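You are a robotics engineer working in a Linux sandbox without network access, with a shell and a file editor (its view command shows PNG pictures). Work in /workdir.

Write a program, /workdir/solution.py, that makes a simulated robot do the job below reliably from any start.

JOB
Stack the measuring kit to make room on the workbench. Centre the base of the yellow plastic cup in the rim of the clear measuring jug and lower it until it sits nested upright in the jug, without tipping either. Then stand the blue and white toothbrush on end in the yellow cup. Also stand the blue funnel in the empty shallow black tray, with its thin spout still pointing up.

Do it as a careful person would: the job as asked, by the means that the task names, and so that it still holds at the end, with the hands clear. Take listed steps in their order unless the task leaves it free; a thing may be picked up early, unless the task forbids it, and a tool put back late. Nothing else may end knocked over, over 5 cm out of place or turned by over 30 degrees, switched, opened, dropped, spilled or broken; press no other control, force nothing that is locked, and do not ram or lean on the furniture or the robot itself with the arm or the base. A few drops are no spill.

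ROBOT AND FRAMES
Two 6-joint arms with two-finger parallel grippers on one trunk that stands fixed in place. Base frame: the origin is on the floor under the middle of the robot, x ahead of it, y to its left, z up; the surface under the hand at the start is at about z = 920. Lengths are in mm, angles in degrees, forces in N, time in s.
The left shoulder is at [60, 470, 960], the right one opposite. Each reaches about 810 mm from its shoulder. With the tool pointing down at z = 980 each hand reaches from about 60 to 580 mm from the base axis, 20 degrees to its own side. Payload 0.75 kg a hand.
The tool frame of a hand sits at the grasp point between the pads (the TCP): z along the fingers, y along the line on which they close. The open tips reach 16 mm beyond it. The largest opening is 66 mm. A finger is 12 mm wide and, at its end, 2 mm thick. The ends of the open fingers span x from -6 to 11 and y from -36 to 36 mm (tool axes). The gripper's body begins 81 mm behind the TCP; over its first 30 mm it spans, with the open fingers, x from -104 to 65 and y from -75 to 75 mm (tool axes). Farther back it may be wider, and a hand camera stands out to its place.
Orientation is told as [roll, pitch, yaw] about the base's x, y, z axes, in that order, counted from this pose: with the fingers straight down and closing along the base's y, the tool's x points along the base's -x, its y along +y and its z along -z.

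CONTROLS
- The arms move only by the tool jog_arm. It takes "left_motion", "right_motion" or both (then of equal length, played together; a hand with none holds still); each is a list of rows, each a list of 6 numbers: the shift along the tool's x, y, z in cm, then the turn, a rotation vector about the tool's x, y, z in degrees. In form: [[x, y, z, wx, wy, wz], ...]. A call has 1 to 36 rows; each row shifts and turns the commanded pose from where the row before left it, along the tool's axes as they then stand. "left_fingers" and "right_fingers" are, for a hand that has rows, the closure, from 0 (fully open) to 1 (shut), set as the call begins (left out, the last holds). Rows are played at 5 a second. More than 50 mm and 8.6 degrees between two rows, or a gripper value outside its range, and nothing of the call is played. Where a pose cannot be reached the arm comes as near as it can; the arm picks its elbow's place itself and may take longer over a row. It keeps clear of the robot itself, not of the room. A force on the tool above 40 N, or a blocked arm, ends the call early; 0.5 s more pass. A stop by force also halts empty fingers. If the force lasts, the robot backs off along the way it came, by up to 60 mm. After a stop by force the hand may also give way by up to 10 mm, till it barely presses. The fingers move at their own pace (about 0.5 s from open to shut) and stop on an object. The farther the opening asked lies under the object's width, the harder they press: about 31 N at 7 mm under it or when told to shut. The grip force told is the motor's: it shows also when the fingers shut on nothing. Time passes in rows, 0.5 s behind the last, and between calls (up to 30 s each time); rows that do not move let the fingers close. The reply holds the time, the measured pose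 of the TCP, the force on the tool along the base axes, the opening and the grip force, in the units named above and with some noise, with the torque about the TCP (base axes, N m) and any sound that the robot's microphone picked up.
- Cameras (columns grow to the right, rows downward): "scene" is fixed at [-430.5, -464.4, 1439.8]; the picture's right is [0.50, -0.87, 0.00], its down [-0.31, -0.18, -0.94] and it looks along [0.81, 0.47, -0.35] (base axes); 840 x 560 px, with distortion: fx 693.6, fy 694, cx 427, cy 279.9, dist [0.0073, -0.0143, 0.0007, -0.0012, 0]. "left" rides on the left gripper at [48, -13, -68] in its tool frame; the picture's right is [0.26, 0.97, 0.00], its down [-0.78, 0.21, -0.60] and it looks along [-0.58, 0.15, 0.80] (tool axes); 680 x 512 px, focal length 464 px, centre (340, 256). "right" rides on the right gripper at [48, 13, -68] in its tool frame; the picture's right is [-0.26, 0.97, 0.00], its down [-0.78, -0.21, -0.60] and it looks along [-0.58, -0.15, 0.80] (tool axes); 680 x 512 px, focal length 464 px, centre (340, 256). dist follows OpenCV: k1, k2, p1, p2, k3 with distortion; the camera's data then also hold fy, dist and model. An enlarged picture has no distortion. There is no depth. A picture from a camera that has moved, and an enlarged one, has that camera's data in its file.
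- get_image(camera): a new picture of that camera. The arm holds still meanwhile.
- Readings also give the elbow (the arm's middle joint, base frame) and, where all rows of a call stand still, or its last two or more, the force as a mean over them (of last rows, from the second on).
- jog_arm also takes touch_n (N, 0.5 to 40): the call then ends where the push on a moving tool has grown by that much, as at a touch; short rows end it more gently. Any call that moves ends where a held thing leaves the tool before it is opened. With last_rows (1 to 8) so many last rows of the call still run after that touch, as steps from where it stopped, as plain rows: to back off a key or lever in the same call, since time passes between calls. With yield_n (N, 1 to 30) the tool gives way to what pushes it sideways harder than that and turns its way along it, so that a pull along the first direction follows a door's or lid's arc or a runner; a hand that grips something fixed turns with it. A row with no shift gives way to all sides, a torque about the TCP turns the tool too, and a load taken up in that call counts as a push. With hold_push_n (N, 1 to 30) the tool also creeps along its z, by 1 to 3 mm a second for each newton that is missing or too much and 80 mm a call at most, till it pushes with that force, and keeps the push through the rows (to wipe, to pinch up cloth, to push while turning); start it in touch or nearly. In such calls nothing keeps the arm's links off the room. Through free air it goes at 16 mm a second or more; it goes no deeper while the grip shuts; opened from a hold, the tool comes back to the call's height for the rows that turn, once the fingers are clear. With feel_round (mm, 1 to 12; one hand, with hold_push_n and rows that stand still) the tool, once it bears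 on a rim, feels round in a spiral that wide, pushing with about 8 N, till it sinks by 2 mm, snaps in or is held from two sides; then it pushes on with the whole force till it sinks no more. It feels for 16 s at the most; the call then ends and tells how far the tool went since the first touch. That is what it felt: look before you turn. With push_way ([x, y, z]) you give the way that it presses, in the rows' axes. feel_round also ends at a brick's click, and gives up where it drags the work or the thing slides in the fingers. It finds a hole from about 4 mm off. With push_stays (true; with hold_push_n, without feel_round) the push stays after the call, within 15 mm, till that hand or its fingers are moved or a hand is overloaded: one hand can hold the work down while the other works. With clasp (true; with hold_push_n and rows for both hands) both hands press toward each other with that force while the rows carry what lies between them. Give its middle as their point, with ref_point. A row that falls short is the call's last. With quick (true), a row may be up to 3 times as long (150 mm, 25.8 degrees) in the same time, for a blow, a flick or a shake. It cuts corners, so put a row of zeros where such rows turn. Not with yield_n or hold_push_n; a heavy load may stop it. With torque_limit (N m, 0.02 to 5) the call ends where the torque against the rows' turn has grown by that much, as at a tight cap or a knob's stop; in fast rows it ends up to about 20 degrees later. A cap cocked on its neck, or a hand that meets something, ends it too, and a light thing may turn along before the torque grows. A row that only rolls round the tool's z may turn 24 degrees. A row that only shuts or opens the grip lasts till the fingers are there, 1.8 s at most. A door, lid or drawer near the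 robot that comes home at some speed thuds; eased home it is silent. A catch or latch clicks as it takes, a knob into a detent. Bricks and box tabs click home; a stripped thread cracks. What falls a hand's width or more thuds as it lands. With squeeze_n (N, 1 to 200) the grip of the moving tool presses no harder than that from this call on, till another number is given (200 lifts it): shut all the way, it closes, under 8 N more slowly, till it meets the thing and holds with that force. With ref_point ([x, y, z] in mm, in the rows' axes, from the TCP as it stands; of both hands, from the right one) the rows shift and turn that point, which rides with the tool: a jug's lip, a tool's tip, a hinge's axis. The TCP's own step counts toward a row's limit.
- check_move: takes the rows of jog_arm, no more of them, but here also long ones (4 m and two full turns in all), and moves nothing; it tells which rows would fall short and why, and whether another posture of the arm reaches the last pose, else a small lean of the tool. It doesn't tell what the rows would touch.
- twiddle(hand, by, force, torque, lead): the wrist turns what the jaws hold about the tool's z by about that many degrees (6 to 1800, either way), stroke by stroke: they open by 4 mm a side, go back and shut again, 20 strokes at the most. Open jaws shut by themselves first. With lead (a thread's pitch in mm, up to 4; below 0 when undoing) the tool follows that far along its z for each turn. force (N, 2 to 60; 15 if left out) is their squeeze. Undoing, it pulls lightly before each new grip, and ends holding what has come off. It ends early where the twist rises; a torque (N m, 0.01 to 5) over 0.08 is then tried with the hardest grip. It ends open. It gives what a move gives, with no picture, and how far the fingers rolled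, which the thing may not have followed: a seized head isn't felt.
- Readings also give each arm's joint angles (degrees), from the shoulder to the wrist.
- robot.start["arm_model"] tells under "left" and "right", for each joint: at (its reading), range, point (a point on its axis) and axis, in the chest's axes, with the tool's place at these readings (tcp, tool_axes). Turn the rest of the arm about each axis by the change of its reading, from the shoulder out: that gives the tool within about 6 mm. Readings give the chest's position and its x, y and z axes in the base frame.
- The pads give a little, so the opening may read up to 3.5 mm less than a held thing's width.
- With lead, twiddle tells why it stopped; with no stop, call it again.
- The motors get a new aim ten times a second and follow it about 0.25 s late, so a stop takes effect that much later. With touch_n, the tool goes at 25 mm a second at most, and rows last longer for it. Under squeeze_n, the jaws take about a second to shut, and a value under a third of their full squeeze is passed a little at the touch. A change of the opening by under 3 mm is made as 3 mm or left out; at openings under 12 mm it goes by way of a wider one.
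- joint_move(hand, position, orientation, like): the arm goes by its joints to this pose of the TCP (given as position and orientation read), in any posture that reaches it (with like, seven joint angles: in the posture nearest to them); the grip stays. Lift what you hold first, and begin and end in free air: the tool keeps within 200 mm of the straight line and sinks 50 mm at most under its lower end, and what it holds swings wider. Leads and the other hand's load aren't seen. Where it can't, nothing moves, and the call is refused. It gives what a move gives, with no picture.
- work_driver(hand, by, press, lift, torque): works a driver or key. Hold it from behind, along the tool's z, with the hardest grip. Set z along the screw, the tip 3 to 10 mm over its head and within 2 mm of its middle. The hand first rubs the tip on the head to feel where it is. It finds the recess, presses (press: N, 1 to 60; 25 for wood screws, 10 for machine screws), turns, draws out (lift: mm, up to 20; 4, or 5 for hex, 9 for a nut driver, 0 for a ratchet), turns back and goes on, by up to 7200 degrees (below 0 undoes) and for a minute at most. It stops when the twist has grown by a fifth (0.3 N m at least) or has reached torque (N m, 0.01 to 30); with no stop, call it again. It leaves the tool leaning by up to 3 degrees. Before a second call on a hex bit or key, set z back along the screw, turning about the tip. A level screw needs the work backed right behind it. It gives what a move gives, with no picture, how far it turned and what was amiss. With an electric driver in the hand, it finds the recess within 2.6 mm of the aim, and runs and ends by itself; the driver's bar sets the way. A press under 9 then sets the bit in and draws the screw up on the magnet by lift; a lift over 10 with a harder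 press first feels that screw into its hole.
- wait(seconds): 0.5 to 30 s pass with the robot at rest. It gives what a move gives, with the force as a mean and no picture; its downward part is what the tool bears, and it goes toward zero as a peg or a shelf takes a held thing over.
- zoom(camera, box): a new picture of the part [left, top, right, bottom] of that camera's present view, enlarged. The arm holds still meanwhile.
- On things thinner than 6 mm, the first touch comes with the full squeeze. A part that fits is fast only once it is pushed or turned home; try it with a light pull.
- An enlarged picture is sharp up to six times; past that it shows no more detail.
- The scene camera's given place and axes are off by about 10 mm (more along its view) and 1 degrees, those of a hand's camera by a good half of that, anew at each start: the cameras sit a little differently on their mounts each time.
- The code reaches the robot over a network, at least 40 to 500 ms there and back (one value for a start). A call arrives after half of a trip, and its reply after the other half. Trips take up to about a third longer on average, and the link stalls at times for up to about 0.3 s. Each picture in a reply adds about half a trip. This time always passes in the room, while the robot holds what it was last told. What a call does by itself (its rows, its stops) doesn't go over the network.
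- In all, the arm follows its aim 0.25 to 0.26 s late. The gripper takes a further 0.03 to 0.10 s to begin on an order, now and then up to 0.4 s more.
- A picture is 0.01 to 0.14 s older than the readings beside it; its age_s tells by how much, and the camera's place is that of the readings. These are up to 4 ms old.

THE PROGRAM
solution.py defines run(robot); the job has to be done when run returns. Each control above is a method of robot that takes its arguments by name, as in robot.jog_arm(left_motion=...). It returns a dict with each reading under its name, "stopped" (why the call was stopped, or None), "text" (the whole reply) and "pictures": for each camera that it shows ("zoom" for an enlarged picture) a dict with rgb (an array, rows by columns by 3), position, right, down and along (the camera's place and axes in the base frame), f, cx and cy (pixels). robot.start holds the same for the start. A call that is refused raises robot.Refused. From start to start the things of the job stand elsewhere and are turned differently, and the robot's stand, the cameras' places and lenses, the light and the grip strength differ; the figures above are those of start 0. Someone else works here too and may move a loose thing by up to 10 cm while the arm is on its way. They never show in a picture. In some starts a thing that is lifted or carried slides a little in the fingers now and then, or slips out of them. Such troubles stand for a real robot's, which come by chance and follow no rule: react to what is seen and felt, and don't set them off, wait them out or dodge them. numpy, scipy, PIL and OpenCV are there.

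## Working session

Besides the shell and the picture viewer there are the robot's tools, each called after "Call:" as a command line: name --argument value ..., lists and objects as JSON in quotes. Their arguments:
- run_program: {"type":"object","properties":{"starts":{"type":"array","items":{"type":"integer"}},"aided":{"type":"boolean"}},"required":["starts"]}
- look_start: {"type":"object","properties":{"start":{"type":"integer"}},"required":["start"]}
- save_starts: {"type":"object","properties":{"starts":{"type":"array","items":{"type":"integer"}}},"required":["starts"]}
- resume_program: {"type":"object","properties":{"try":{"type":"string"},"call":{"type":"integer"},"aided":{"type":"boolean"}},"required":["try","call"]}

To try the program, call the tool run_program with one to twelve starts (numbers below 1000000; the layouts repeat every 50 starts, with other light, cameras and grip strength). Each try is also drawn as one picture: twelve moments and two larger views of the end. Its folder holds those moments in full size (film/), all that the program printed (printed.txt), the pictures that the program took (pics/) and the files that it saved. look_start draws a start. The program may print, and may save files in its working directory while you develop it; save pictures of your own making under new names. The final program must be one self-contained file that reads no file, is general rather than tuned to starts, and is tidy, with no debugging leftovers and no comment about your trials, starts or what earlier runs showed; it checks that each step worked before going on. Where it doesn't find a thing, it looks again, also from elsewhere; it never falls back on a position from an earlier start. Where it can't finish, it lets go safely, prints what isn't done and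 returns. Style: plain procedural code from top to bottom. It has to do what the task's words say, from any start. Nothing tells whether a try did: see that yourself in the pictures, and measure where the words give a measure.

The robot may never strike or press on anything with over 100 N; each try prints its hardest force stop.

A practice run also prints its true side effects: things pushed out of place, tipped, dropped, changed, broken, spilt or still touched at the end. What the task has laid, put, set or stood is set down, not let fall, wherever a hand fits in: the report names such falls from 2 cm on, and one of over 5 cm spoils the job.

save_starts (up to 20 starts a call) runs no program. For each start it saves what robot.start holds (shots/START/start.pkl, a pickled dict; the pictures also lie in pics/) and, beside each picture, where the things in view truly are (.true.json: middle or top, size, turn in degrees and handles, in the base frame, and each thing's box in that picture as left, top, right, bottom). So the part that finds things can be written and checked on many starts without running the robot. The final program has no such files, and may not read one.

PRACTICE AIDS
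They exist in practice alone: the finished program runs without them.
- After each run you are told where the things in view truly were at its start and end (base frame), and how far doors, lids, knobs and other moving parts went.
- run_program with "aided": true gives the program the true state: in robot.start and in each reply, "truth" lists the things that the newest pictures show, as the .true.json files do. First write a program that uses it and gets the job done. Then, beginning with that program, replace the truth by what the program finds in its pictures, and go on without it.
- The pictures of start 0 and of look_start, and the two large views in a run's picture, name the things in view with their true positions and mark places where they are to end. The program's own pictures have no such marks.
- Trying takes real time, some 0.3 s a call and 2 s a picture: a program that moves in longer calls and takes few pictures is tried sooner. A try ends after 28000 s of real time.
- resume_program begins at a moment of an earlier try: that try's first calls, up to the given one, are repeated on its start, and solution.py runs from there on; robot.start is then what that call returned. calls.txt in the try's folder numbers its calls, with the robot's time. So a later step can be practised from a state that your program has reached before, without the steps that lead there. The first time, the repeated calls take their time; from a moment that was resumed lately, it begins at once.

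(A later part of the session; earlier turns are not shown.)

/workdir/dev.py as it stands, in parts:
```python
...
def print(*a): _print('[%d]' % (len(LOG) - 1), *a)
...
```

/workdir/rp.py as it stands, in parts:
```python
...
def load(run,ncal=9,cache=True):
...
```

```bash
cd /workdir && cat job.py
```

```text
# ---------------------------------------------------------------- planning

def hand_points(arm, gap):
    """Points on the outside of the fingers, their rail and the two cameras, in the tool frame."""
    fingers = [(x, side * (gap / 2 + 1.5 + 0.445 * min(h, 58)), 15.5 - h) for h in range(0, 90, 4)
               for x in (-1 - 0.4 * h, 9 + 0.25 * h) for side in (-1, 1)]
    boxes = [[(-20, 20), (-77, -40, 40, 77), (-73, -110)], [(-130, -104, -60), (-25, 25), (-100, -150)],
             [(37, 60), (13 * arm['side'] - 11, 13 * arm['side'] + 11), (-57, -80)]]
    return np.vstack([fingers] + [np.array(np.meshgrid(*box)).reshape(3, -1).T for box in boxes])


def into_jug(points, jug, margin):
    """How deep the points reach into the jug's wall, or into the ring that its handle may fill."""
    radius, height = np.linalg.norm((points - jug)[:, :2], axis=1), points[:, 2] - BENCH
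    inside = radius - 47.5 - 10 * height / JUG_HEIGHT
    outside = np.maximum(np.minimum(72 - radius, JUG_HEIGHT - height), np.minimum(103 - radius, 125 - height))
    return max(np.max(np.minimum(inside, outside)) + margin, 0)


def into_room(points, scene):
    """How deep the points reach into what stands on the bench."""
    ground = map_coordinates(scene['heights'], ((points[:, :2] - WORKPLACE[0]) / 5).T, order=0)
    return max(np.max(BENCH + ground + 10 - points[:, 2]), 0)


def crowding(arm, scene, pose, gap):
    """A cost for taking this pose: how far it strains the arm or brings the hand near other things."""
    points = placed(pose, hand_points(arm, gap))
    strain = solve(arm, *pose, 4)[1] + solve(arm, *raised(pose, 35), 2)[1]
    jug = into_jug(points, scene['jug'][0], 12) if scene['jug'] else 0
    return 5 * strain + jug + 0.3 * into_room(points[points[:, 2] > points[:, 2].min() + 25], scene)


def raised(pose, height):
    return pose[0] + height * UP, pose[1]


def relative(frame, pose):
    return frame[1].T @ (pose[0] - frame[0]), frame[1].T @ pose[1]


def carried(frame, held):
    return placed(frame, held[0]), frame[1] @ held[1]


def aimed(arm, point, pixel, axes, z):
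    """The tool pose with these axes, at the height z, whose camera shows a point at this pixel."""
    view = arm['views'][0]
    lens, way = (view['position'] - view['tool'][0]), rays(view, np.array([pixel], float))[0]
    lens, way = (axes @ view['tool'][1].T @ vector for vector in (lens, way))
    return point - way * (point[2] - z - lens[2]) / way[2] - lens, axes


def plan_descent(arm, held, jug):
    """Tool poses that bring the cup from over the jug's rim down to its floor, and their cost."""
    hand, cup = hand_points(arm, 6), placed(held, CUP[0][1])

    def pose_at(x, height):
        axes = attitude(x[4], x[2], 0, x[3])
        position = jug + [x[0], x[1], 0] - axes @ held[0]
        return position + UP * (BENCH + height - np.min(position[2] + cup @ axes[2])), axes

    def errors(x, height, before):
        pose = pose_at(x, height)
        touch = [into_jug(placed(pose, points), jug, 6) for points in (hand, cup)]
        lean = np.degrees(carried(pose, held)[1][:2, 2])
        return np.r_[x[:2] / (2 if height > 130 else 5), lean / 7, touch, solve(arm, *pose, 4)[1],
                     (x - before) / [15, 15, 12, 12, 15]]

    x, poses, cost = np.array([0, 0, 8, 0, bearing(jug - arm['shoulder']) + 15]), [], 0
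    for height in (1, 15, 35, 60, 85, 110, 135, 160):
        found = least_squares(errors, x, args=(height, x), max_nfev=40)
        x, cost = found.x, cost + found.cost
        poses.append(pose_at(x, height))
    return poses[::-1], cost


def plan_cup_grasp(arm, scene):
    """A pinch on the cup's wall that is clear of other things and suits the way into the jug."""
    cup, jug, options = scene['cup'], scene['jug'][0], []
    for pitch in (4, 10, 16, 22):
        grasps = []
        for turned in range(-75, 110, 15):
            yaw = bearing(cup[0] - arm['shoulder']) + turned
            grasp = tip_pose(cup[0] + 86 * UP + 34.5 * heading(yaw + 90), attitude(yaw, pitch, 0, -4.5))
            grasps.append((crowding(arm, scene, grasp, 34) + abs(turned - 25) / 30, grasp))
        cost, grasp = min(grasps, key=lambda option: option[0])
        options.append((cost + plan_descent(arm, relative(grasp, cup), jug)[1], grasp))
    return min(options, key=lambda option: option[0])[1]


def plan_brush_descent(arm, held, cup, jug):
    """Tool poses that bring the brush's end from over the jug's rim to the cup's floor, and their cost."""
    hand, end, axis = hand_points(arm, 24), placed(held, (0, 0, -95)), held[1][:, 2]
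    facing, options = bearing(cup - arm['shoulder']), []
    level = np.array([0, 0, 1.0]) - axis[2] * axis
    for yaw in facing + np.arange(-45, 46, 15):
        upright = np.c_[heading(yaw), heading(yaw + 90), UP] @ np.array([unit(level), np.cross(axis, unit(level)), axis])
        poses = []
        for height, lean, out in ((165, 8, -3), (110, 8, 0), (60, 10, 3), (25, 12, 5), (6, 12, 6)):
            axes = rotation(lean * heading(yaw + 90)) @ upright
            poses.append((on_bench(cup, height) + out * heading(yaw) - axes @ end, axes))
        strain = sum(solve(arm, *pose, 4)[1] for pose in poses)
        points = placed(poses[-1], hand)
        low = max(BENCH + 70 - points[:, 2].min(), 0)
        options.append((5 * strain + into_jug(points, jug, 8) + 0.2 * low + abs(yaw - facing) / 15, poses))
    return min(options, key=lambda option: option[0])[::-1]


def plan_brush_grasp(arm, scene):
    """A grasp on the brush's neck, leaning over its head so that the hand can later stand it up."""
    brush, options = scene['brush'], []
    for lean in range(0, 36, 5):
        for spin in (0, 180):
            axes = attitude(bearing(-brush[1][:, 2]), lean, spin)
            sink = np.min((hand_points(arm, 30)[:4] - TIP) @ axes[2])
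            grasp = tip_pose(on_bench(placed(brush, (0, 0, 46)), -sink), axes)
            later = plan_brush_descent(arm, relative(grasp, brush), scene['cup'][0], scene['jug'][0])[1]
            options.append((crowding(arm, scene, grasp, 30) + later + abs(lean - 25) / 5, grasp))
    return min(options, key=lambda option: option[0])[1]


def plan_funnel_place(arm, scene, held):
    """The tool pose that stands the funnel in the tray with its tab towards a corner, and its cost."""
    tray, options = scene['tray'], []
    for corner in (42, 138, 222, 318):
        funnel = tray[1] @ turn('z', corner)
        axes = funnel @ held[1].T
        pose = tray[0] + 2 * UP - 3 * funnel[:, 0] - axes @ held[0], axes
        turned = abs(wrap(bearing(-axes[:, 0]) - bearing(tray[0] - arm['shoulder'])))
        options.append((crowding(arm, scene, pose, 30) + turned / 20, pose))
    return min(options, key=lambda option: option[0])[::-1]


def plan_funnel_grasp(arm, scene):
    funnel, options = scene['funnel'], []
    for pitch in range(6, 42, 7):
        for turned in range(-60, 61, 15):
            grasp = tip_pose(funnel[0] + 106 * UP, attitude(bearing(funnel[0] - arm['shoulder']) + turned, pitch))
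            later = plan_funnel_place(arm, scene, relative(grasp, funnel))[1]
            options.append((crowding(arm, scene, grasp, 40) + later + abs(turned) / 30 + pitch / 7, grasp))
    return min(options, key=lambda option: option[0])[1]


# ---------------------------------------------------------------- looking for things

FINDERS = {'cup': (find_cup, 1190), 'jug': (find_jug, 1215), 'brush': (find_brush, 1180),
           'funnel': (find_funnel, 1200), 'tray': (find_tray, 1190)}


def apart(first, second):
    return np.linalg.norm((first[0] - second[0])[:2])


def reachable(arm, pose):
    """The pose, pitched outwards about the fingertips as far as it takes to reach it."""
    point = placed(pose, TIP)
    for pitch in range(0, 70, 2):
        leaned = tip_pose(point, rotation(pitch * unit(np.cross(point - arm['shoulder'], UP))) @ pose[1])
        if not solve(arm, *leaned, 2)[1]:
            return leaned
    return pose


def rise(arm, z=TRAVEL, speed=25):
    """Lift the fingertips straight up to this height."""
    return tip(arm)[2] > z - 5 or go(arm, reachable(arm, raised(tool(arm), z - tip(arm)[2])), speed)


def travel(arm, pose, gap=None):
    """Go to a pose by way of a height that clears all the things of the job."""
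    over = reachable(arm, raised(pose, max(TRAVEL - placed(pose, TIP)[2], 0)))
    return (rise(arm) and go(arm, over, 40, gap, straight=False)
            and (placed(pose, TIP)[2] >= TRAVEL or go(arm, reachable(arm, pose), 25)))


def overhead(arm, point, z):
    """Look down on a point between the open fingers, from straight above it if the arm reaches."""
    for pitch in range(24, 70, 4):
        axes = attitude(bearing(point - arm['shoulder']), pitch, 165 * arm['side'])
        pose = aimed(arm, point, (340, 175), axes, z)
        if not solve(arm, *pose, 2)[1]:
            break
    travel(arm, pose, OPENING)
    return look(arm)


def locate(arm, scene, name):
    """Find a thing afresh from above where it was last seen, looking round if it is not there."""
    finder, z = FINDERS[name]
    for _ in range(4):
        guess, seen = scene[name], None
        if guess:
            seen = finder([overhead(arm, guess[0] + 30 * UP, z)], around(guess[0], 250))
            if seen and apart(seen, guess) < 30:
                scene[name] = seen
                return True
        if not seen:
            print(f'looking round for the {name}')
            rise(arm)
            seen = finder(survey(arm), WORKPLACE)
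        scene[name] = seen
        if not seen:
            return False
    return False


def post(arm, scene, name, pitch):
    """Stand the idle arm off to its side of a thing, to watch it, and align its view with the scene."""
    away = scene[name][0] - arm['shoulder']
    for back in range(260, 450, 20):
        pose = station(arm, arm['side'] * bearing(away), np.linalg.norm(away[:2]) - back, 1190, pitch, 0)
        if not solve(arm, *pose, 2)[1]:
            break
    travel(arm, pose, OPENING)
    seen = FINDERS[name][0]([look(arm)], around(scene[name][0], 200))
    print('post', name, seen and scene[name][0] - seen[0])
    arm['bias'] = scene[name][0] - seen[0] if seen and apart(seen, scene[name]) < 12 else np.zeros(3)


def watch(arm, scene, name):
    """The posted arm's view, and whether the thing is still in its place; notes where it went."""
    view = look(arm)
    view['position'] = view['position'] + arm['bias']
    seen = FINDERS[name][0]([view], around(scene[name][0], 220))
    print('watch', name, seen and seen[0] - scene[name][0])
    if seen and apart(seen, scene[name]) > 10:
        print(f'the {name} has been moved')
        scene[name] = seen
        return view, False
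    return view, True


def in_hand(arm, thing, held, views):
    """How a held thing lies in the tool frame now: it can slide on the pads and turn between them."""
    frame = tool(arm)
    pose, agree, share = fit(thing, carried(frame, held), views, [4, 1.5, 5, 2.5, 10, 2.5],
                             (tip(arm), frame[1]), reaches=(50, 25, 10, 4))
    now = relative(frame, pose)
    print('in hand', agree, round(share, 2), now[0], now[1][:, 2] * 57.3, 'was', held[0], held[1][:, 2] * 57.3, 'gap', arm['gap'])
    return now if agree > 20 and share > 0.4 else held


def follow(arm, poses, speed, **options):
    """Pass through tool poses in one move."""
    path, start = [], tool(arm)
    for pose in poses:
        swing = turn_between(start[1], pose[1])
        count = int(max(np.linalg.norm(pose[0] - start[0]), 4 * np.linalg.norm(swing)) / speed) + 1
        path += [inverse(arm, start[0] + t * (pose[0] - start[0]), start[1] @ rotation(t * swing))
                 for t in np.arange(1, count + 1) / count]
        start = pose
    return all(q is not None for q in path) and play(arm, path + path[-1:], **options)


# ---------------------------------------------------------------- the three steps

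def close_in(arm, scene, name, grasp, looks, gap):
    """Come down towards a grasp, looking at each offset and following the thing; None if it has gone."""
    thing, spread = {'cup': (CUP, 0), 'brush': (BRUSH, 3), 'funnel': (FUNNEL, 0)}[name]
    for k, offset in enumerate(looks):
        pose = grasp[0] + offset, grasp[1]
        if not (go(arm, pose, 20, gap) if k else travel(arm, pose, OPENING)):
            return None
        seen, agree, share = fit(thing, scene[name], [look(arm)], [5, 5, 0, 0, 0, spread])
        print('close', name, agree, round(share, 2), seen[0] - scene[name][0])
        if agree < 20 or share < 0.45 or apart(seen, scene[name]) > 12:
            print(f'the {name} is not where it was')
            return None
        grasp, scene[name] = carried(seen, relative(scene[name], grasp)), seen
    settle(arm, (grasp[0] + looks[-1], grasp[1]), 1.5)
    return grasp


def take_cup(arm, scene):
    """Pinch the cup's wall and lift it; returns how it lies in the hand, or None."""
    grasp = plan_cup_grasp(arm, scene)
    back = unit(grasp[1][:, 0] * [1, 1, 0])
    grasp = close_in(arm, scene, 'cup', grasp, [75 * UP + 35 * back, 32 * UP], 34)
    if not (grasp and go(arm, grasp, 10)):
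        return None
    settle(arm, grasp, 1.2)
    held = relative(tool(arm), scene['cup'])
    set_fingers(arm, 0)
    if arm['gap'] < 0.9 or not go(arm, raised(grasp, 20), 8):
        return None
    return in_hand(arm, CUP, held, [look(arm)])


def peek_at_jug(arm, scene, held):
    """Carry the cup to where the hand's camera sees the jug past it, and find the jug from there."""
    for _ in range(3):
        entry = plan_descent(arm, held, scene['jug'][0])[0][0]
        pose = aimed(arm, scene['jug'][0] + 90 * UP, (520, 95), entry[1], entry[0][2] + 5)
        if not (rise(arm, 1180, 20) and go(arm, reachable(arm, pose), 20)):
            return False
        seen = find_jug([look(arm)], around(scene['jug'][0], 200))
        print('peek', seen and seen[0] - scene['jug'][0])
        if not seen:
            return True
        moved, scene['jug'] = apart(seen, scene['jug']), seen
        if moved < 15:
            return True
    return True


def lower_cup(arm, observer, scene, held):
    for _ in range(3):
        if not peek_at_jug(arm, scene, held):
            return
        poses = plan_descent(arm, held, scene['jug'][0])[0]
        if not go(arm, poses[0], 20):
            return
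        held = in_hand(arm, CUP, held, [look(arm)])
        poses = plan_descent(arm, held, scene['jug'][0])[0]
        settle(arm, poses[0], 1.5)
        if watch(observer, scene, 'jug')[1]:
            break
    else:
        return
    if not follow(arm, poses[1:5], 12):
        return
    held = in_hand(arm, CUP, held, [look(arm)])
    poses = plan_descent(arm, held, scene['jug'][0])[0]
    if follow(arm, poses[5:7], 8):
        settle(arm, poses[6], 1.0)
        follow(arm, poses[7:], 4, learn=False)
        print('down', miss(arm, poses[7]))
        look(observer)
    set_fingers(arm, 12)
    follow(arm, [raised(tool(arm), 20), poses[4], poses[3]], 10)
    scene['cup'] = scene['jug']


def nested(arm, scene):
    """Whether the cup, just located from above, stands upright in the jug."""
    view = look(arm)
    jug = jug_around(view, scene['cup'])
    pose, _, share = fit(CUP, raised(scene['cup'], 4), [view], [3, 3, 3, 5, 5, 0])
    print('nested', jug and jug[0] - scene['cup'][0], pose[0], angle(pose[1][:, 2], UP), share)
    if jug:
        scene['jug'] = jug
    return bool(jug)


def nest_cup(arm, observer, scene):
    for attempt in range(5):
        if not locate(arm, scene, 'cup'):
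            return False
        if nested(arm, scene):
            return True
        if attempt == 4 or not scene['jug'] and not locate(arm, scene, 'jug'):
            return False
        post(observer, scene, 'jug', 28)
        held = take_cup(arm, scene)
        if held:
            lower_cup(arm, observer, scene, held)
        let_go(arm)


def take_brush(arm, scene):
    """Pinch the brush's neck, the fingertips just on the bench, and lift it."""
    grasp = plan_brush_grasp(arm, scene)
    grasp = close_in(arm, scene, 'brush', grasp, [80 * UP, 22 * UP], 30)
    if not (grasp and go(arm, raised(grasp, 6), 8)):
        return None
    settle(arm, raised(grasp, 6), 0.8)
    go(arm, raised(grasp, -2), 3, learn=False)
    print('brush down', miss(arm, grasp), angle(grasp[1][:, 2], -UP))
    held = relative(tool(arm), scene['brush'])
    set_fingers(arm, 0)
    print('gap', arm['gap'])
    if not (3 < arm['gap'] < 14 and go(arm, raised(grasp, 25), 8)):
        return None
    return held


def lower_brush(arm, observer, scene, held):
    if not rise(arm, 1190, 20):
        return
    for k in range(4):
        poses = plan_brush_descent(arm, held, scene['cup'][0], scene['jug'][0])[0]
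        if not go(arm, raised(poses[0], 15 if k == 0 else 0), 20, straight=k > 0):
            return
        view, still = watch(observer, scene, 'cup')
        before, held = held, in_hand(arm, BRUSH, held, [view])
        if not still:
            scene['jug'] = scene['cup']
        elif k and np.linalg.norm(placed(held, (0, 0, -95)) - placed(before, (0, 0, -95))) < 6:
            break
    poses = plan_brush_descent(arm, held, scene['cup'][0], scene['jug'][0])[0]
    if follow(arm, poses[1:4], 12):
        follow(arm, poses[4:], 4, learn=False)
        print('down', miss(arm, poses[4]))
        look(observer)
    set_fingers(arm, 24)
    position, axes = tool(arm)
    go(arm, (position - 45 * axes[:, 2], axes), 12)


def stand_brush(arm, observer, scene):
    for _ in range(4):
        post(observer, scene, 'cup', 32)
        if not locate(arm, scene, 'brush'):
            return False
        held = take_brush(arm, scene)
        if held:
            lower_brush(arm, observer, scene, held)
        let_go(arm)
        if held and locate(arm, scene, 'cup') and stands_in([look(arm)], scene['cup']):
            return True
    return False


def take_funnel(arm, scene):
    grasp = plan_funnel_grasp(arm, scene)
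    back = unit(grasp[1][:, 0] * [1, 1, 0])
    grasp = close_in(arm, scene, 'funnel', grasp, [60 * UP + 70 * back, 34 * UP + 10 * back], 40)
    if not (grasp and go(arm, grasp, 10)):
        return None
    settle(arm, grasp, 1.2)
    held = relative(tool(arm), scene['funnel'])
    set_fingers(arm, 0)
    print('gap', arm['gap'])
    if arm['gap'] < 5 or not go(arm, raised(grasp, 35), 8):
        return None
    return in_hand(arm, FUNNEL, held, [look(arm)])


def lower_funnel(arm, observer, scene, held):
    for k in range(4):
        pose = plan_funnel_place(arm, scene, held)[0]
        if not go(arm, raised(pose, 33), 15):
            return
        view, still = watch(observer, scene, 'tray')
        held = in_hand(arm, FUNNEL, held, [view, look(arm)])
        if still:
            break
    pose = plan_funnel_place(arm, scene, held)[0]
    settle(arm, raised(pose, 24), 1.5)
    go(arm, raised(pose, -3), 5, learn=False)
    print('down', miss(arm, pose))
    set_fingers(arm, 36)
    go(arm, raised(pose, 35), 12)
    scene['funnel'] = scene['tray']


def in_tray(arm, scene):
    """Whether the funnel, just located from above, stands level on the tray's floor."""
    view = look(arm)
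    tray = find_tray([view], around(scene['funnel'][0], 200))
    pose, _, share = fit(FUNNEL, raised(scene['funnel'], 2), [view], [3, 3, 2, 5, 5, 0])
    print('in tray', tray and relative(tray, pose)[0], angle(pose[1][:, 2], UP), share)
    return bool(tray) and np.abs(relative(tray, pose)[0][:2]).max() < 16 and angle(pose[1][:, 2], UP) < 4


def stand_funnel(arm, observer, scene):
    if not locate(arm, scene, 'tray'):
        return False
    for attempt in range(5):
        if not locate(arm, scene, 'funnel'):
            return False
        if in_tray(arm, scene):
            return True
        if attempt == 4:
            return False
        post(observer, scene, 'tray', 16)
        held = take_funnel(arm, scene)
        if held:
            lower_funnel(arm, observer, scene, held)
        let_go(arm)


def let_go(arm):
    if arm['gap'] < 10:
        set_fingers(arm, 20)
    rise(arm)


def run(robot):
    right, left = new_arm(robot, 'right'), new_arm(robot, 'left')
    for arm in (right, left):
        arm['views'] = [look(arm, robot.start['pictures'][arm['hand']])] + survey(arm)
        print('cal', calibrate(arm), arm['offset'], arm['mount'])
    link(right, left)
    scene = {name: FINDERS[name][0](arm['views'], WORKPLACE)
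             for arm, names in ((right, ('cup', 'jug', 'brush')), (left, ('funnel', 'tray'))) for name in names}
    scene['heights'] = map_heights(right['views'] + left['views'])
    done = {'the cup nested in the jug': nest_cup(right, left, scene)}
    done['the toothbrush stood in the cup'] = done['the cup nested in the jug'] and stand_brush(right, left, scene)
    done['the funnel stood in the tray'] = stand_funnel(left, right, scene)
    for arm in (right, left):
        travel(arm, station(arm, *SURVEY[0]), OPENING)
    for step, worked in done.items():
        print(('done: ' if worked else 'NOT done: ') + step)
```

```bash
cd /workdir && cat dev.py rp.py show.py mk.sh; ls runs | tail -30
```

```text
# ---- development wrapper
import pickle, time, traceback
_run = run
LOG = []
WATCHED = ('plastic cup', 'jug^', 'measuring jug', 'cleaning toothbrush', 'funnel', 'draining tray')
_print = print
def print(*a): _print('[%d]' % (len(LOG) - 1), *a)
class _Rec:
    def __init__(s, robot):
        s._r = robot; s.start = robot.start; s.Refused = robot.Refused; s.truth = {}; s._t(robot.start); LOG.append(('start', None, robot.start))
    def _t(s, r):
        for t in r.get('truth') or []:
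            n = t['name'] + ('^' if 'top' in t else ''); o = s.truth.get(n); s.truth[n] = t
            if n in WATCHED and (o is None or o.get('centre') != t.get('centre') or o.get('top') != t.get('top') or o.get('tilt') != t.get('tilt')):
                if o is not None: print('      T', n, t.get('centre', t.get('top')), 'tilt', t.get('tilt'), 'yaw', t.get('yaw'))
    def __getattr__(s, n):
        def f(**k):
            r = getattr(s._r, n)(**k); LOG.append((n, k, r)); s._t(r); return r
        return f
def run(robot):
    np.set_printoptions(suppress=True, linewidth=200, precision=1)
    try: _run(_Rec(robot))
    except Exception: traceback.print_exc(); raise
    finally:
        for n, k, r in LOG[1:]:
            for p in r.get('pictures', {}).values(): p['rgb'] = cv2.imencode('.png', p['rgb'])[1]
        pickle.dump(LOG, open('log.pkl', 'wb'))
"""offline: rebuild calibrated views from a run's log"""
import pickle,sys,os
exec(open('/workdir/core.py').read())
if os.path.exists('/workdir/see.py'): exec(open('/workdir/see.py').read())
from viz import draw
from mont import mont
np.set_printoptions(suppress=True,linewidth=200,precision=1)
def load(run,ncal=9,cache=True):
    L=pickle.load(open(f'/workdir/runs/{run}/log.pkl','rb'))
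    class R: start=L[0][2]
    arms={h:new_arm(R,h) for h in ('right','left')}; V={'right':[],'left':[]}; T={}
    for k,(n,a,r) in enumerate(L):
        for t in r.get('truth') or []: T[t['name']+('^' if 'top' in t else '')]=t
        for h,arm in arms.items():
            if h+'_position' in r: take_readings(arm,r)
            if h in r.get('pictures',{}):
                p=r['pictures'][h]
                if p['rgb'].ndim<3: p['rgb']=cv2.imdecode(p['rgb'],1)
                v=look(arm,p); v['truth']=dict(T); v['call']=k; v['both']={g:(b['q'].copy(),b['read'],b['gap']) for g,b in arms.items()}; V[h].append(v)
    f=f'/workdir/runs/{run}/cal.pkl'; C=pickle.load(open(f,'rb')) if cache and os.path.exists(f) else {}
    for h,arm in arms.items():
        if len(V[h])>=ncal:
            arm['views']=V[h][:ncal]
            if h in C: find_fingers(arm); arm['offset'],arm['mount'],arm['left']=C[h]
            else: arm['left']=calibrate(arm); C[h]=(arm['offset'],arm['mount'],arm['left'])
            for v in V[h]: place_view(arm,v)
    if len(C)==2:
        C['link']=link(arms['right'],arms['left'])
        for h,arm in arms.items():
            for v in V[h]: place_view(arm,v)
    arms['right']['link']=C.get('link')
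    pickle.dump(C,open(f,'wb'))
    return arms,V
def u8(v): return np.clip(v['rgb'],0,255).astype(np.uint8)
def loop(P): return np.r_[P,P[:1]]

S8=[0,1,2,3,5,7,9,11,13,15,16,17]
def tru(v,n):
    t=v['truth'][n]; return np.array(t.get('centre',t.get('top'))),t.get('yaw')
from rp import *
def show(run,calls=None,out='v/a.jpg',cols=4,scale=.6,arms=None,V=None):
    if V is None: arms,V=load(run)
    vs=sorted(V['right'][9:]+V['left'][9:],key=lambda v:v['call'])
    ims=[]
    for v in vs:
        if calls is None or calls(v['call']):
            im=u8(v).copy(); cv2.putText(im,'%d %s'%(v['call'],v['arm']['hand']),(8,500),0,1,(0,255,0),2); ims.append(im)
    mont(ims,out,cols,scale); return len(ims)
if __name__=='__main__':
    rs=[tuple(map(int,a.split('-'))) for a in sys.argv[2:]]
    print(show(sys.argv[1],lambda c:any(r[0]<=c<=r[-1] for r in rs)))
cat core.py see.py job.py dev.py > solution.py
002_start0
003_start0
004_start0
004_start12
004_start3
005_start3
006_start12
007_start0
008_start0
008_start1
008_start11
008_start13
008_start15
008_start16
008_start17
008_start2
008_start3
008_start5
008_start7
008_start9
009_start1
010_start0
010_start2
010_start3
010_start4
010_start5
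010_start6
```

```bash
cd /workdir && for s in 0 2; do echo == $s; cat runs/010_start$s/printed.txt | cut -c1-170; done; ls runs/010_start0
```

```text
== 0
[16] cal 0.2004408930930333 [ 0.  -0.3  0.4  1.6  1.2  3.5] [-3.3  1.  -3.7  0.1 -0.1  0.3]
[32] cal 0.2166032877728002 [ 0.   0.2 -0.1  1.   1.2  1.3] [-0.4  2.  -4.2 -0.5  0.   0.4]
[36] nested None [ 443.4 -274.   925.7] 0.8501271295602635 1.0
[38] post jug [ 0.  -0.8  0. ]
[42] close cup 84 0.78 [-0.7 -0.5  0. ]
[44] close cup 76 0.78 [0.4 0.  0. ]
[50]       T plastic cup [449.0, -271.0, 970.0] tilt 0 yaw -92.0
[51]       T plastic cup [448.0, -271.0, 985.0] tilt 1 yaw -93.0
[52]       T plastic cup [448.0, -271.0, 986.0] tilt 1 yaw -93.0
[52] in hand 83 1.04 [ 21.4 -25.  100.5] [-10.2  -5.2 -56.1] was [ 19.  -26.7 102.4] [ -9.9  -4.5 -56.3] gap 2.8
[53]       T plastic cup [446.0, -270.0, 1146.0] tilt 1 yaw -93.0
[54]       T plastic cup [471.0, -218.0, 1137.0] tilt 8 yaw -78.0
[55] peek [1.6 0.  0. ]
[56]       T plastic cup [409.0, -90.0, 1131.0] tilt 8 yaw -77.0
[57]       T plastic cup [409.0, -90.0, 1130.0] tilt 8 yaw -77.0
[57] in hand 83 1.09 [ 21.1 -24.6 101.3] [-10.   -5.5 -56.2] was [ 21.4 -25.  100.5] [-10.2  -5.2 -56.1] gap 2.8
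[58]       T plastic cup [410.0, -91.0, 1129.0] tilt 8 yaw -77.0
[59]       T plastic cup [406.0, -92.0, 1131.0] tilt 7 yaw -77.0
[60]       T plastic cup [408.0, -92.0, 1136.0] tilt 9 yaw -77.0
[61]       T plastic cup [408.0, -92.0, 1135.0] tilt 8 yaw -77.0
[62]       T plastic cup [408.0, -92.0, 1134.0] tilt 8 yaw -77.0
[62] watch jug [-2.4  0.8  0. ]
[63]       T plastic cup [414.0, -88.0, 1029.0] tilt 1 yaw -88.0
[64] in hand 95 1.03 [ 21.  -24.7 101.4] [-10.   -5.5 -56.1] was [ 21.1 -24.6 101.3] [-10.   -5.5 -56.2] gap 2.8
[65]       T plastic cup [419.0, -89.0, 989.0] tilt 6 yaw -88.0
[66]       T plastic cup [419.0, -88.0, 989.0] tilt 6 yaw -88.0
[67]       T plastic cup [419.0, -88.0, 987.0] tilt 6 yaw -88.0
[68]       T plastic cup [419.0, -88.0, 977.0] tilt 6 yaw -88.0
[68] down [-1.1 -0.2  2. ]
[70]       T plastic cup [419.0, -90.0, 974.0] tilt 1 yaw -92.0
[71]       T plastic cup [420.0, -90.0, 974.0] tilt 0 yaw -93.0
[76] nested [-10.8  -0.4   0. ] [414.9 -91.4 924.2] 0.10333281723632542 0.7727272727272727
[78] post cup [-2.8  9.8  0. ]
[83] close brush 91 0.87 [-2.1 -0.5  0. ]
[85] close brush 91 0.78 [-1.9  0.6  0. ]
[93] brush down [-0.6 -0.1  0.1] 25.000000000000004
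[94]       T cleaning toothbrush [332.0, -357.0, 929.0] tilt 4 yaw 171.0
[94] gap 8.4
[95]       T cleaning toothbrush [333.0, -356.0, 953.0] tilt 3 yaw 171.0
[96]       T cleaning toothbrush [331.0, -355.0, 1199.0] tilt 3 yaw 172.0
[97]       T cleaning toothbrush [423.0, -82.0, 1191.0] tilt 82 yaw 86.0
[98] watch cup [-0.1  0.2  0. ]
[98] in hand 40 0.52 [-38.7  -0.6  37.2] [ 50.6   1.4 -26.8] was [-39.2   0.2  32.7] [ 51.9  -0.1 -24.3] gap 8.4
[99]       T cleaning toothbrush [428.0, -87.0, 1169.0] tilt 78 yaw 71.0
[100]       T cleaning toothbrush [428.0, -86.0, 1169.0] tilt 78 yaw 71.0
[100] watch cup [-0. -0.  0.]
[100] in hand 32 0.44 [-40.    0.1  36.8] [ 50.9   0.9 -26.2] was [-38.7  -0.6  37.2] [ 50.6   1.4 -26.8] gap 8.4
[101]       T cleaning toothbrush [429.0, -73.0, 1038.0] tilt 76 yaw 66.0
[102]       T cleaning toothbrush [430.0, -71.0, 1021.0] tilt 75 yaw 68.0
[102] down [ 0.5 -0.2  0.9]
[104]       T plastic cup [420.0, -91.0, 974.0] tilt 0 yaw -93.0
[104]       T cleaning toothbrush [428.0, -74.0, 1014.0] tilt 61 yaw 69.0
[109] stands 0.8334455490112305
[115] in tray [-213.1  -41.8    2.3] 0.9840206706361885 0.8222222222222222
[118] post tray [0.1 6.7 0. ]
[122] close funnel 117 0.84 [0.8 0.4 0. ]
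[124] close funnel 58 0.5 [ 1.6 -0.5  0. ]
[131]       T funnel [376.0, 362.0, 983.0] tilt 0 yaw 55.0
[131] gap 15.1
[132]       T funnel [377.0, 361.0, 1016.0] tilt 0 yaw 55.0
[133] in hand 79 0.63 [ 17.1  -0.  118. ] [ -4.5  -0.1 -57.1] was [ 15.2   0.4 121.5] [ -6.  -0. -57.] gap 15.1
[134]       T funnel [412.0, 143.0, 1013.0] tilt 2 yaw 45.0
[135] watch tray [ 0.2 -0.3  0. ]
[136] in hand 104 0.56 [ 17.4  -0.9 116.9] [ -4.4   0.2 -57.1] was [ 17.1  -0.  118. ] [ -4.5  -0.1 -57.1] gap 15.1
[137]       T funnel [411.0, 140.0, 996.0] tilt 3 yaw 45.0
[138]       T funnel [410.0, 140.0, 1002.0] tilt 2 yaw 46.0
[139]       T funnel [410.0, 142.0, 1004.0] tilt 2 yaw 46.0
[140]       T funnel [410.0, 140.0, 1005.0] tilt 2 yaw 46.0
[141]       T funnel [410.0, 140.0, 986.0] tilt 0 yaw 46.0
[141] down [-1.   0.3  6.9]
[148] in tray [-3.7  0.6  8.5] 2.8342874747044995 0.8395061728395061
[150] done: the cup nested in the jug
[150] done: the toothbrush stood in the cup
[150] done: the funnel stood in the tray
== 2
[16] cal 0.20494222600305392 [ 0.  -0.2  0.3 -0.7  0.7  1.8] [ -1.8   6.9 -12.6  -1.   -0.2   0.1]
[32] cal 0.22650996014234986 [ 0.   0.   0.4 -2.6 -2.7 -1.6] [-3.9  1.  -6.8  0.3  0.3 -0.7]
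[36] nested None [ 518.9 -287.5  925.4] 0.6014588553670251 1.0
[38] post jug [ 0.  -1.6  0. ]
[42] close cup 72 0.89 [0.5 0.7 0. ]
[44] close cup 66 0.82 [-0.8 -0.6  0. ]
[49]       T plastic cup [521.0, -279.0, 970.0] tilt 0 yaw -94.0
[50]       T plastic cup [521.0, -278.0, 989.0] tilt 1 yaw -94.0
[51] in hand 77 0.99 [ 39.7 -25.   94.8] [-21.8  -5.4 -52.7] was [ 36.3 -28.2  97.9] [-21.3  -4.4 -53. ] gap 3.3
[52]       T plastic cup [521.0, -278.0, 1145.0] tilt 1 yaw -94.0
[53]       T plastic cup [544.0, -374.0, 1138.0] tilt 12 yaw -89.0
[54] peek [1.6 0.8 0. ]
[55]       T plastic cup [557.0, -152.0, 1131.0] tilt 12 yaw -86.0
[56]       T plastic cup [557.0, -151.0, 1130.0] tilt 12 yaw -86.0
[56] in hand 76 1.01 [ 39.2 -23.2  96.5] [-21.5  -6.2 -52.8] was [ 39.7 -25.   94.8] [-21.8  -5.4 -52.7] gap 3.3
[57]       T plastic cup [558.0, -152.0, 1131.0] tilt 12 yaw -86.0
[58]       T plastic cup [558.0, -153.0, 1130.0] tilt 11 yaw -86.0
[59]       T plastic cup [558.0, -155.0, 1131.0] tilt 12 yaw -87.0
[60]       T plastic cup [557.0, -155.0, 1133.0] tilt 12 yaw -86.0
[61] watch jug [-0.8 -1.6  0. ]
[62]       T plastic cup [566.0, -150.0, 1031.0] tilt 1 yaw -98.0
[63]       T plastic cup [566.0, -150.0, 1030.0] tilt 1 yaw -98.0
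[63] in hand 86 1.01 [ 40.8 -24.   96.3] [-21.7  -6.3 -52.6] was [ 39.2 -23.2  96.5] [-21.5  -6.2 -52.8] gap 3.3
[64]       T plastic cup [570.0, -149.0, 989.0] tilt 10 yaw -101.0
[65]       T plastic cup [570.0, -149.0, 988.0] tilt 10 yaw -100.0
[66]       T plastic cup [565.0, -149.0, 979.0] tilt 15 yaw -99.0
[66] down [ 1.  -0.8  3.6]
[68]       T plastic cup [564.0, -149.0, 979.0] tilt 13 yaw -101.0
[69]       T plastic cup [553.0, -138.0, 974.0] tilt 0 yaw -101.0
[73] nested [  6. -14.   0.] [ 553.5 -143.7  923.8] 1.0079399195647232 0.8412698412698413
[75] post cup [0.2 6.3 0. ]
[81] close brush 1 0.02 [-0.1  0.6  0. ]
[81] the brush is not where it was
[84] post cup [-0.   6.4  0. ]
[92] close brush 3 0.06 [-0.1  0.7  0. ]
[92] the brush is not where it was
[95] post cup [-0.1  6.4  0. ]
[103] close brush 2 0.04 [-0.1  0.6  0. ]
[103] the brush is not where it was
[106] post cup [0.3 6.6 0. ]
[114] close brush 1 0.02 [-0.   0.2  0. ]
[114] the brush is not where it was
[121] in tray None 0.810083284805783 0.8554216867469879
[124] post tray [-0.1  4.5  0. ]
[126]       T funnel [543.0, 417.0, 982.0] tilt 0 yaw -161.0
[127] close funnel 7 0.06 [-1.  14.3  0. ]
[127] the funnel is not where it was
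[133] in tray None 1.1718364820975573 0.8433734939759037
[135] post tray [0.2 4.7 0. ]
[138] close funnel 90 0.84 [ 1.3 -0.2  0. ]
[140] close funnel 70 0.69 [1.3 0.8 0. ]
[143] gap 15.2
[144]       T funnel [543.0, 418.0, 1019.0] tilt 0 yaw -162.0
[145] in hand 70 0.62 [ 39.3   0.4 116. ] [-18.2  -0.5 -54.3] was [ 39.9   0.4 115.7] [-19.6  -0.1 -53.8] gap 15.2
[146]       T funnel [496.0, 135.0, 1017.0] tilt 2 yaw 129.0
[147] watch tray [ 0.6 -0.2  0. ]
[148] in hand 90 0.66 [ 41.3  -0.5 112.3] [-18.   -1.2 -54.4] was [ 39.3   0.4 116. ] [-18.2  -0.5 -54.3] gap 15.2
[149]       T funnel [497.0, 134.0, 1009.0] tilt 2 yaw 129.0
[150]       T funnel [497.0, 133.0, 1006.0] tilt 2 yaw 129.0
[151]       T funnel [500.0, 132.0, 986.0] tilt 0 yaw 129.0
[151] down [1.5 0.4 4.4]
[158] in tray [-4.7 -7.   5.3] 2.598970220549052 0.8589743589743589
[160] done: the cup nested in the jug
[160] NOT done: the toothbrush stood in the cup
[160] done: the funnel stood in the tray
calls.txt
film
film.png
log.pkl
pics
printed.txt
solution.py
```

```bash
cd /workdir && python3 show.py 010_start4 36-200; cat mont.py viz.py
```

```text
47
import sys,glob
from PIL import Image, ImageDraw
def mont(files,out,cols=3,scale=1.0):
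    ims=[f if not isinstance(f,str) else Image.open(f).convert('RGB') for f in files]
    ims=[i if isinstance(i,Image.Image) else Image.fromarray(i) for i in ims]
    w=int(max(i.width for i in ims)*scale); h=int(max(i.height for i in ims)*scale)
    M=Image.new('RGB',(w*cols,h*((len(ims)+cols-1)//cols)))
    for k,i in enumerate(ims):
        i=i.resize((int(i.width*scale),int(i.height*scale)),Image.LANCZOS)
        if isinstance(files[k],str): ImageDraw.Draw(i).text((3,3),'/'.join(files[k].split('/')[-3::2]),fill=(0,255,0))
        M.paste(i,((k%cols)*w,(k//cols)*h))
    M.save(out,quality=90)
if __name__=='__main__':
    mont(sys.argv[4:],sys.argv[1],int(sys.argv[2]),float(sys.argv[3]))
import numpy as np, cv2
def proj(c,P):
    P=np.atleast_2d(P)-c['position']
    z=P@c['along']
    return np.c_[c['cx']+c['f']*(P@c['right'])/z, c['cy']+c.get('fy',c['f'])*(P@c['down'])/z]
def circ(x,y,z,r,n=90):
    a=np.linspace(0,2*np.pi,n); return np.c_[x+r*np.cos(a),y+r*np.sin(a),np.full(n,z)]
def draw(im,uv,col=(0,255,0),s=1,dots=False):
    uv=np.clip(np.asarray(uv)*s,-1e4,1e4)
    if dots:
        for p in uv: cv2.circle(im,(int(round(p[0]*16)),int(round(p[1]*16))),16,col,-1,cv2.LINE_AA,4)
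    else: cv2.polylines(im,[np.round(uv*16).astype(np.int32)],False,col,1,cv2.LINE_AA,4)
```

View /workdir/v/a.jpg

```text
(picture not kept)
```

```bash
cd /workdir && for s in 5 6; do echo == $s; cat runs/010_start$s/printed.txt | cut -c1-150 | grep -v '^  ' ; done
```

```text
== 5
[16] cal 0.29603027908344937 [ 0.   0.6 -1.  -2.5  1.8 -0.8] [ 3.7  7.4 -0.9  0.3  0.9 -0.5]
[32] cal 0.23799395378351212 [ 0.  -0.2  0.2 -2.1  1.1  2.2] [ 2.1  2.8  1.6 -0.3 -0.3 -0.2]
[35] nested None [ 527.5 -248.1  924.4] 0.6242143115683855 1.0
[37] post jug [-2.4  0.8  0. ]
[40] close cup 56 0.55 [ 0.4 -0.   0. ]
[41]       T plastic cup [572.0, -218.0, 970.0] tilt 0 yaw 15.0
[42] close cup 14 0.16 [9.5 2.9 0. ]
[42] the cup is not where it was
[48] nested None [ 568.7 -218.9  925.7] 0.4849583637629978 1.0
[50] post jug [-1.6  0.   0. ]
[53] close cup 49 0.52 [-0.5 -0.3  0. ]
[55] close cup 34 0.37 [-0.5  0.2  0. ]
[55] the cup is not where it was
[59] nested None [ 568.8 -218.7  925.7] 0.38306426849489167 1.0
[61] post jug [-2.4  0.8  0. ]
[64] close cup 68 0.72 [-0.5 -0.5  0. ]
[66] close cup 40 0.43 [-0.9 -0.   0. ]
[66] the cup is not where it was
[70] nested [-21.2   7.6   0. ] [ 568.8 -218.8  925.3] 0.3513549354899647 1.0
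[72] post cup [-2.1  0.6  0. ]
[80] close brush 54 0.83 [ 2.1 -0.9  0. ]
[82] close brush 54 0.93 [-0.5  1.3  0. ]
[88] brush down [0.2 0.9 2.6] 24.99999999999999
[89] right arm stopped: stopped in row 1 (right hand): the force on the tool passed its limit at 40 N (the readings are from after the stop); the comm
[89] gap 15.2
[92] post cup [-1.5 -0.2  0. ]
[99] close brush 48 0.87 [ 2.4 -1.3  0. ]
[101] close brush 53 0.91 [-0.1  0.9  0. ]
[107] brush down [ 0.9 -0.2  2.8] 25.000000000000004
[108]       T cleaning toothbrush [355.0, -371.0, 928.0] tilt 11 yaw 135.0
[108] right arm stopped: stopped in row 1 (right hand): the force on the tool passed its limit at 40 N (the readings are from after the stop); the com
[108] gap 16.4
[111] post cup [-1.4 -0.5  0. ]
[118] close brush 46 0.85 [ 2.4 -0.9  0. ]
[120] close brush 51 0.91 [-0.4  0.9  0. ]
[127] brush down [-0.2  1.8  2.7] 24.99999999999999
[128]       T cleaning toothbrush [355.0, -372.0, 929.0] tilt 6 yaw 136.0
[128] right arm stopped: stopped in row 1 (right hand): the force on the tool passed its limit at 40 N (the readings are from after the stop); the com
[128] gap 7.8
[129]       T cleaning toothbrush [355.0, -372.0, 947.0] tilt 6 yaw 135.0
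[130]       T cleaning toothbrush [351.0, -378.0, 1193.0] tilt 6 yaw 135.0
[131]       T cleaning toothbrush [583.0, -222.0, 1190.0] tilt 82 yaw 46.0
[132] watch cup [ 0.4 -1.1  0. ]
[132] in hand 28 0.42 [48.3  0.3 35.7] [-50.9   0.4 -26.2] was [47.3  1.4 35.3] [-52.   -0.4 -24. ] gap 8.7
[133]       T cleaning toothbrush [577.0, -214.0, 1178.0] tilt 80 yaw 55.0
[134] watch cup [ 0.5 -1.3  0. ]
[134] in hand 36 0.55 [48.3 -1.1 35.8] [-51.6   1.5 -24.8] was [48.3  0.3 35.7] [-50.9   0.4 -26.2] gap 8.7
[135]       T cleaning toothbrush [584.0, -199.0, 1035.0] tilt 78 yaw 49.0
[136]       T cleaning toothbrush [583.0, -196.0, 1018.0] tilt 79 yaw 47.0
[136] down [-0.8  2.1 -2.3]
[138]       T cleaning toothbrush [583.0, -196.0, 1018.0] tilt 78 yaw 47.0
[143] stands 0.8081863403320313
[150] in tray [183.4 -38.   -0.5] 1.0630544450229813 0.7976190476190477
[152] post tray [1.6 1.4 0. ]
[155] close funnel 104 0.73 [0.8 0.6 0. ]
[157] close funnel 79 0.68 [1.3 0.2 0. ]
[161] gap 15.2
[162]       T funnel [473.0, 308.0, 1018.0] tilt 0 yaw 178.0
[163] in hand 89 0.7 [ 17.2   0.5 116.5] [ -4.6  -0.2 -57.1] was [ 15.2   0.5 120.3] [ -6.   -0.2 -57. ] gap 15.2
[164]       T funnel [475.0, 307.0, 1117.0] tilt 2 yaw 178.0
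[165]       T funnel [518.0, 267.0, 982.0] tilt 0 yaw 178.0
[172] in tray [144.6 -78.2   3.5] 3.5296780450416763 0.8020833333333334
[174] post tray [1.5 0.9 0. ]
[178] close funnel 105 0.75 [1.1 1.7 0. ]
[180] close funnel 70 0.61 [ 1.5 -0.2  0. ]
[187]       T funnel [519.0, 267.0, 984.0] tilt 0 yaw 178.0
[187] gap 14.9
[188]       T funnel [519.0, 268.0, 1018.0] tilt 0 yaw 178.0
[189] in hand 89 0.69 [ 19.2   0.3 118.4] [ -5.1  -0.  -57.1] was [ 16.8   0.2 121.9] [ -6.4  -0.1 -56.9] gap 14.9
[190]       T funnel [528.0, 263.0, 1115.0] tilt 14 yaw 179.0
[191]       T funnel [535.0, 270.0, 993.0] tilt 14 yaw 178.0
[193] looking round for the funnel
[212] done: the cup nested in the jug
[212] done: the toothbrush stood in the cup
[212] NOT done: the funnel stood in the tray
== 6
[16] cal 0.2050304443542994 [ 0.  -0.   0.  -2.7 -0.3  1.2] [-1.8 -6.7 -0.4  0.3 -0.   0.2]
[32] cal 0.22928915675588174 [ 0.   0.2 -0.3  1.7 -0.2  0.3] [ -4.9  -3.5 -15.4   0.3   0.3  -0.1]
[36] nested None [ 358.3 -301.1  926.1] 0.5742066845051464 1.0
[38] post jug [-1.6 -1.6  0. ]
[42] close cup 85 0.71 [ 0.5 -0.7  0. ]
[43]       T plastic cup [302.0, -251.0, 970.0] tilt 0 yaw 65.0
[44] close cup 0 0.0 [0. 0. 0.]
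[44] the cup is not where it was
[51] nested None [ 302.  -255.5  925.3] 0.6955599254786576 1.0
[53] post jug [-0.8 -1.6  0. ]
[57] close cup 77 0.65 [ 0.8 -0.6  0. ]
[59] close cup 61 0.52 [-0.3  0.4  0. ]
[66]       T plastic cup [302.0, -250.0, 971.0] tilt 1 yaw 67.0
[67]       T plastic cup [301.0, -251.0, 990.0] tilt 1 yaw 67.0
[68] in hand 106 1.03 [ 19.1 -27.   97.9] [-10.7  -3.9 -56.2] was [ 19.8 -27.9 101.5] [-10.1  -4.5 -56.2] gap 2.9
[69]       T plastic cup [298.0, -251.0, 1147.0] tilt 1 yaw 67.0
[70]       T plastic cup [422.0, -192.0, 1133.0] tilt 3 yaw 65.0
[71] peek [0.8 0.  0. ]
[72]       T plastic cup [351.0, -81.0, 1128.0] tilt 3 yaw 65.0
[73]       T plastic cup [352.0, -81.0, 1128.0] tilt 3 yaw 65.0
[73] in hand 102 1.06 [ 18.5 -27.1  98.3] [-10.5  -4.1 -56.2] was [ 19.1 -27.   97.9] [-10.7  -3.9 -56.2] gap 2.9
[74]       T plastic cup [350.0, -79.0, 1126.0] tilt 3 yaw 66.0
[75]       T plastic cup [350.0, -80.0, 1124.0] tilt 2 yaw 65.0
[76]       T plastic cup [349.0, -82.0, 1128.0] tilt 2 yaw 66.0
[77] watch jug [-0.8  0.8  0. ]
[78]       T plastic cup [351.0, -82.0, 1027.0] tilt 0 yaw 63.0
[79] in hand 109 1.04 [ 18.6 -26.9  98.6] [-10.4  -3.9 -56.2] was [ 18.5 -27.1  98.3] [-10.5  -4.1 -56.2] gap 2.9
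[80]       T plastic cup [357.0, -82.0, 986.0] tilt 6 yaw 63.0
[81]       T plastic cup [357.0, -81.0, 986.0] tilt 6 yaw 63.0
[82]       T plastic cup [357.0, -80.0, 986.0] tilt 6 yaw 64.0
[83]       T plastic cup [357.0, -80.0, 977.0] tilt 9 yaw 63.0
[83] down [ 0.7 -0.4  4.2]
[85]       T plastic cup [356.0, -80.0, 976.0] tilt 4 yaw 60.0
[86]       T plastic cup [350.0, -79.0, 974.0] tilt 0 yaw 61.0
[91] nested [-1.2 -6.   0. ] [350.3 -78.4 925.1] 0.32428300302361296 0.6363636363636364
[93] post cup [-2.9 10.4  0. ]
[99] close brush 95 0.86 [-0.1 -0.9  0. ]
[101] close brush 79 0.71 [-1.2 -0.   0. ]
[106] brush down [-0.   0.   1.3] 25.000000000000004
[107]       T cleaning toothbrush [413.0, -394.0, 928.0] tilt 0 yaw -173.0
[107] right arm stopped: stopped in row 1 (right hand): the force on the tool passed its limit at 40 N (the readings are from after the stop); the com
[107] gap 12.5
[112] watch cup [-0.2  0.5  0. ]
[112] in hand 12 0.16 [-49.4  -3.4  14.8] [ 54.5   2.2 -17.7] was [-38.1   0.   33.7] [ 51.8  -0.1 -24.5] gap 12.7
[114] watch cup [-0.2  0.5  0. ]
[114] in hand 16 0.22 [-46.5  -4.5  21.9] [ 42.8   1.9 -38. ] was [-38.1   0.   33.7] [ 51.8  -0.1 -24.5] gap 12.7
[116] down [ 0.5 -1.1 -0.9]
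[123] stands 0.0
[125] post cup [-2.6 10.3  0. ]
[131] close brush 94 0.85 [-0.4 -0.5  0. ]
[133] close brush 76 0.69 [-1.1 -0.5  0. ]
[140] brush down [ 0.1 -1.   1.2] 25.000000000000004
[141]       T cleaning toothbrush [413.0, -393.0, 928.0] tilt 0 yaw -173.0
[141] right arm stopped: stopped in row 1 (right hand): the force on the tool passed its limit at 40 N (the readings are from after the stop); the com
[141] gap 10.6
[142]       T cleaning toothbrush [413.0, -394.0, 928.0] tilt 0 yaw -172.0
[146] watch cup [ 0.3 -0.2  0. ]
[146] in hand 6 0.08 [-45.1  -0.2  22.1] [ 52.2   0.3 -23.6] was [-38.1   1.   33.6] [ 51.8   0.  -24.5] gap 10.8
[148] watch cup [ 0.4 -0.3  0. ]
[148] in hand 15 0.21 [-43.4  -1.6   8.3] [ 52.5   0.9 -22.9] was [-38.1   1.   33.6] [ 51.8   0.  -24.5] gap 10.8
[150] down [-0.4 -1.2 -0.1]
[157] stands 0.0
[159] post cup [-3.5 10.6  0. ]
[165] close brush 96 0.86 [-0.5 -0.8  0. ]
[167] close brush 77 0.69 [-1.  -0.3  0. ]
[171] brush down [-0.  -0.7  1.3] 25.000000000000004
[172]       T cleaning toothbrush [414.0, -393.0, 929.0] tilt 4 yaw -172.0
[172] gap 7.7
[173]       T cleaning toothbrush [413.0, -392.0, 948.0] tilt 4 yaw -171.0
[174]       T cleaning toothbrush [415.0, -393.0, 1193.0] tilt 4 yaw -172.0
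[175]       T cleaning toothbrush [379.0, -116.0, 1187.0] tilt 76 yaw -40.0
[176]       T cleaning toothbrush [360.0, -67.0, 1191.0] tilt 82 yaw 50.0
[177] watch cup [0.1 0.1 0. ]
[177] in hand 46 0.61 [-37.8  -1.6  40.3] [ 52.3   2.9 -23.1] was [-38.3   0.7  33.6] [ 51.8  -0.1 -24.4] gap 7.7
[178]       T cleaning toothbrush [355.0, -69.0, 1175.0] tilt 83 yaw 73.0
[179] watch cup [-0.1  0.4  0. ]
[179] in hand 44 0.61 [-39.6   0.8  40.1] [ 52.    1.  -24.1] was [-37.8  -1.6  40.3] [ 52.3   2.9 -23.1] gap 7.7
[180]       T cleaning toothbrush [362.0, -66.0, 1038.0] tilt 78 yaw 49.0
[181]       T cleaning toothbrush [364.0, -64.0, 1022.0] tilt 78 yaw 49.0
[181] down [-0.2 -1.8  0.6]
[183]       T cleaning toothbrush [366.0, -61.0, 1021.0] tilt 76 yaw 50.0
[189] looking round for the cup
Traceback (most recent call last):
TypeError: 'NoneType' object is not subscriptable
Traceback (most recent call last):
TypeError: 'NoneType' object is not subscriptable
```

```bash
cd /workdir && python3 show.py 010_start5 36-90; python3 - <<'E'
import pickle
L=pickle.load(open('/workdir/layouts.pkl','rb'))
print(type(L)); 
k=list(L)[0] if isinstance(L,dict) else 0
print(k, str(L[k])[:1500])
E
```

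```text
20
<class 'list'>
0 {'plastic cup': {'name': 'plastic cup', 'centre': [450.0, -270.0, 970.0], 'size': [74.0, 72.0, 100.0], 'yaw': -90.0, 'tilt': 0, 'foot_top_z': [920.0, 1020.0]}, 'jug^': {'name': 'jug', 'top': [411.0, -86.0, 924.0], 'size': [72.0, 72.0], 'yaw': 126.0}, 'cleaning toothbrush': {'name': 'cleaning toothbrush', 'centre': [332.0, -357.0, 928.0], 'size': [190.0, 15.0, 17.0], 'yaw': 171.0, 'tilt': 0, 'foot_top_z': [920.0, 937.0], 'handles': [[369.0, -363.0, 924.0]]}, 'beaker^': {'name': 'beaker', 'top': [450.0, -270.0, 924.0], 'size': [39.0, 39.0], 'yaw': -90.0}, 'funnel': {'name': 'funnel', 'centre': [376.0, 361.0, 982.0], 'size': [135.0, 115.0, 125.0], 'yaw': 55.0, 'tilt': 0, 'foot_top_z': [920.0, 1045.0]}, 'draining tray^': {'name': 'draining tray', 'top': [404.0, 136.0, 922.0], 'size': [150.0, 140.0], 'yaw': 88.0}, 'hex key': {'name': 'hex key', 'centre': [350.0, -490.0, 922.0], 'size': [95.0, 36.0, 5.0], 'yaw': -10.0, 'tilt': 0, 'foot_top_z': [920.0, 925.0], 'handles': [[338.0, -503.0, 922.0]]}, 'usb stick': {'name': 'usb stick', 'centre': [490.0, -510.0, 924.0], 'size': [58.0, 18.0, 9.0], 'yaw': -30.0, 'tilt': 0, 'foot_top_z': [920.0, 929.0]}, 'wet cube': {'name': 'wet cube', 'centre': [570.0, -480.0, 939.0], 'size': [30.0, 30.0, 30.0], 'yaw': -70.0, 'tilt': 0, 'foot_top_z': [924.0, 954.0]}, 'wet pawn': {'name': 'wet pawn', 'centre': [570.0, -400.0, 949.0], 'size': [32.0, 32.0, 50.0], 'yaw': -90.0, 'tilt': 0, 'foot_top_z': [924.0, 974.0]}, 'smudged paper towel': {'name': 'smudged
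```

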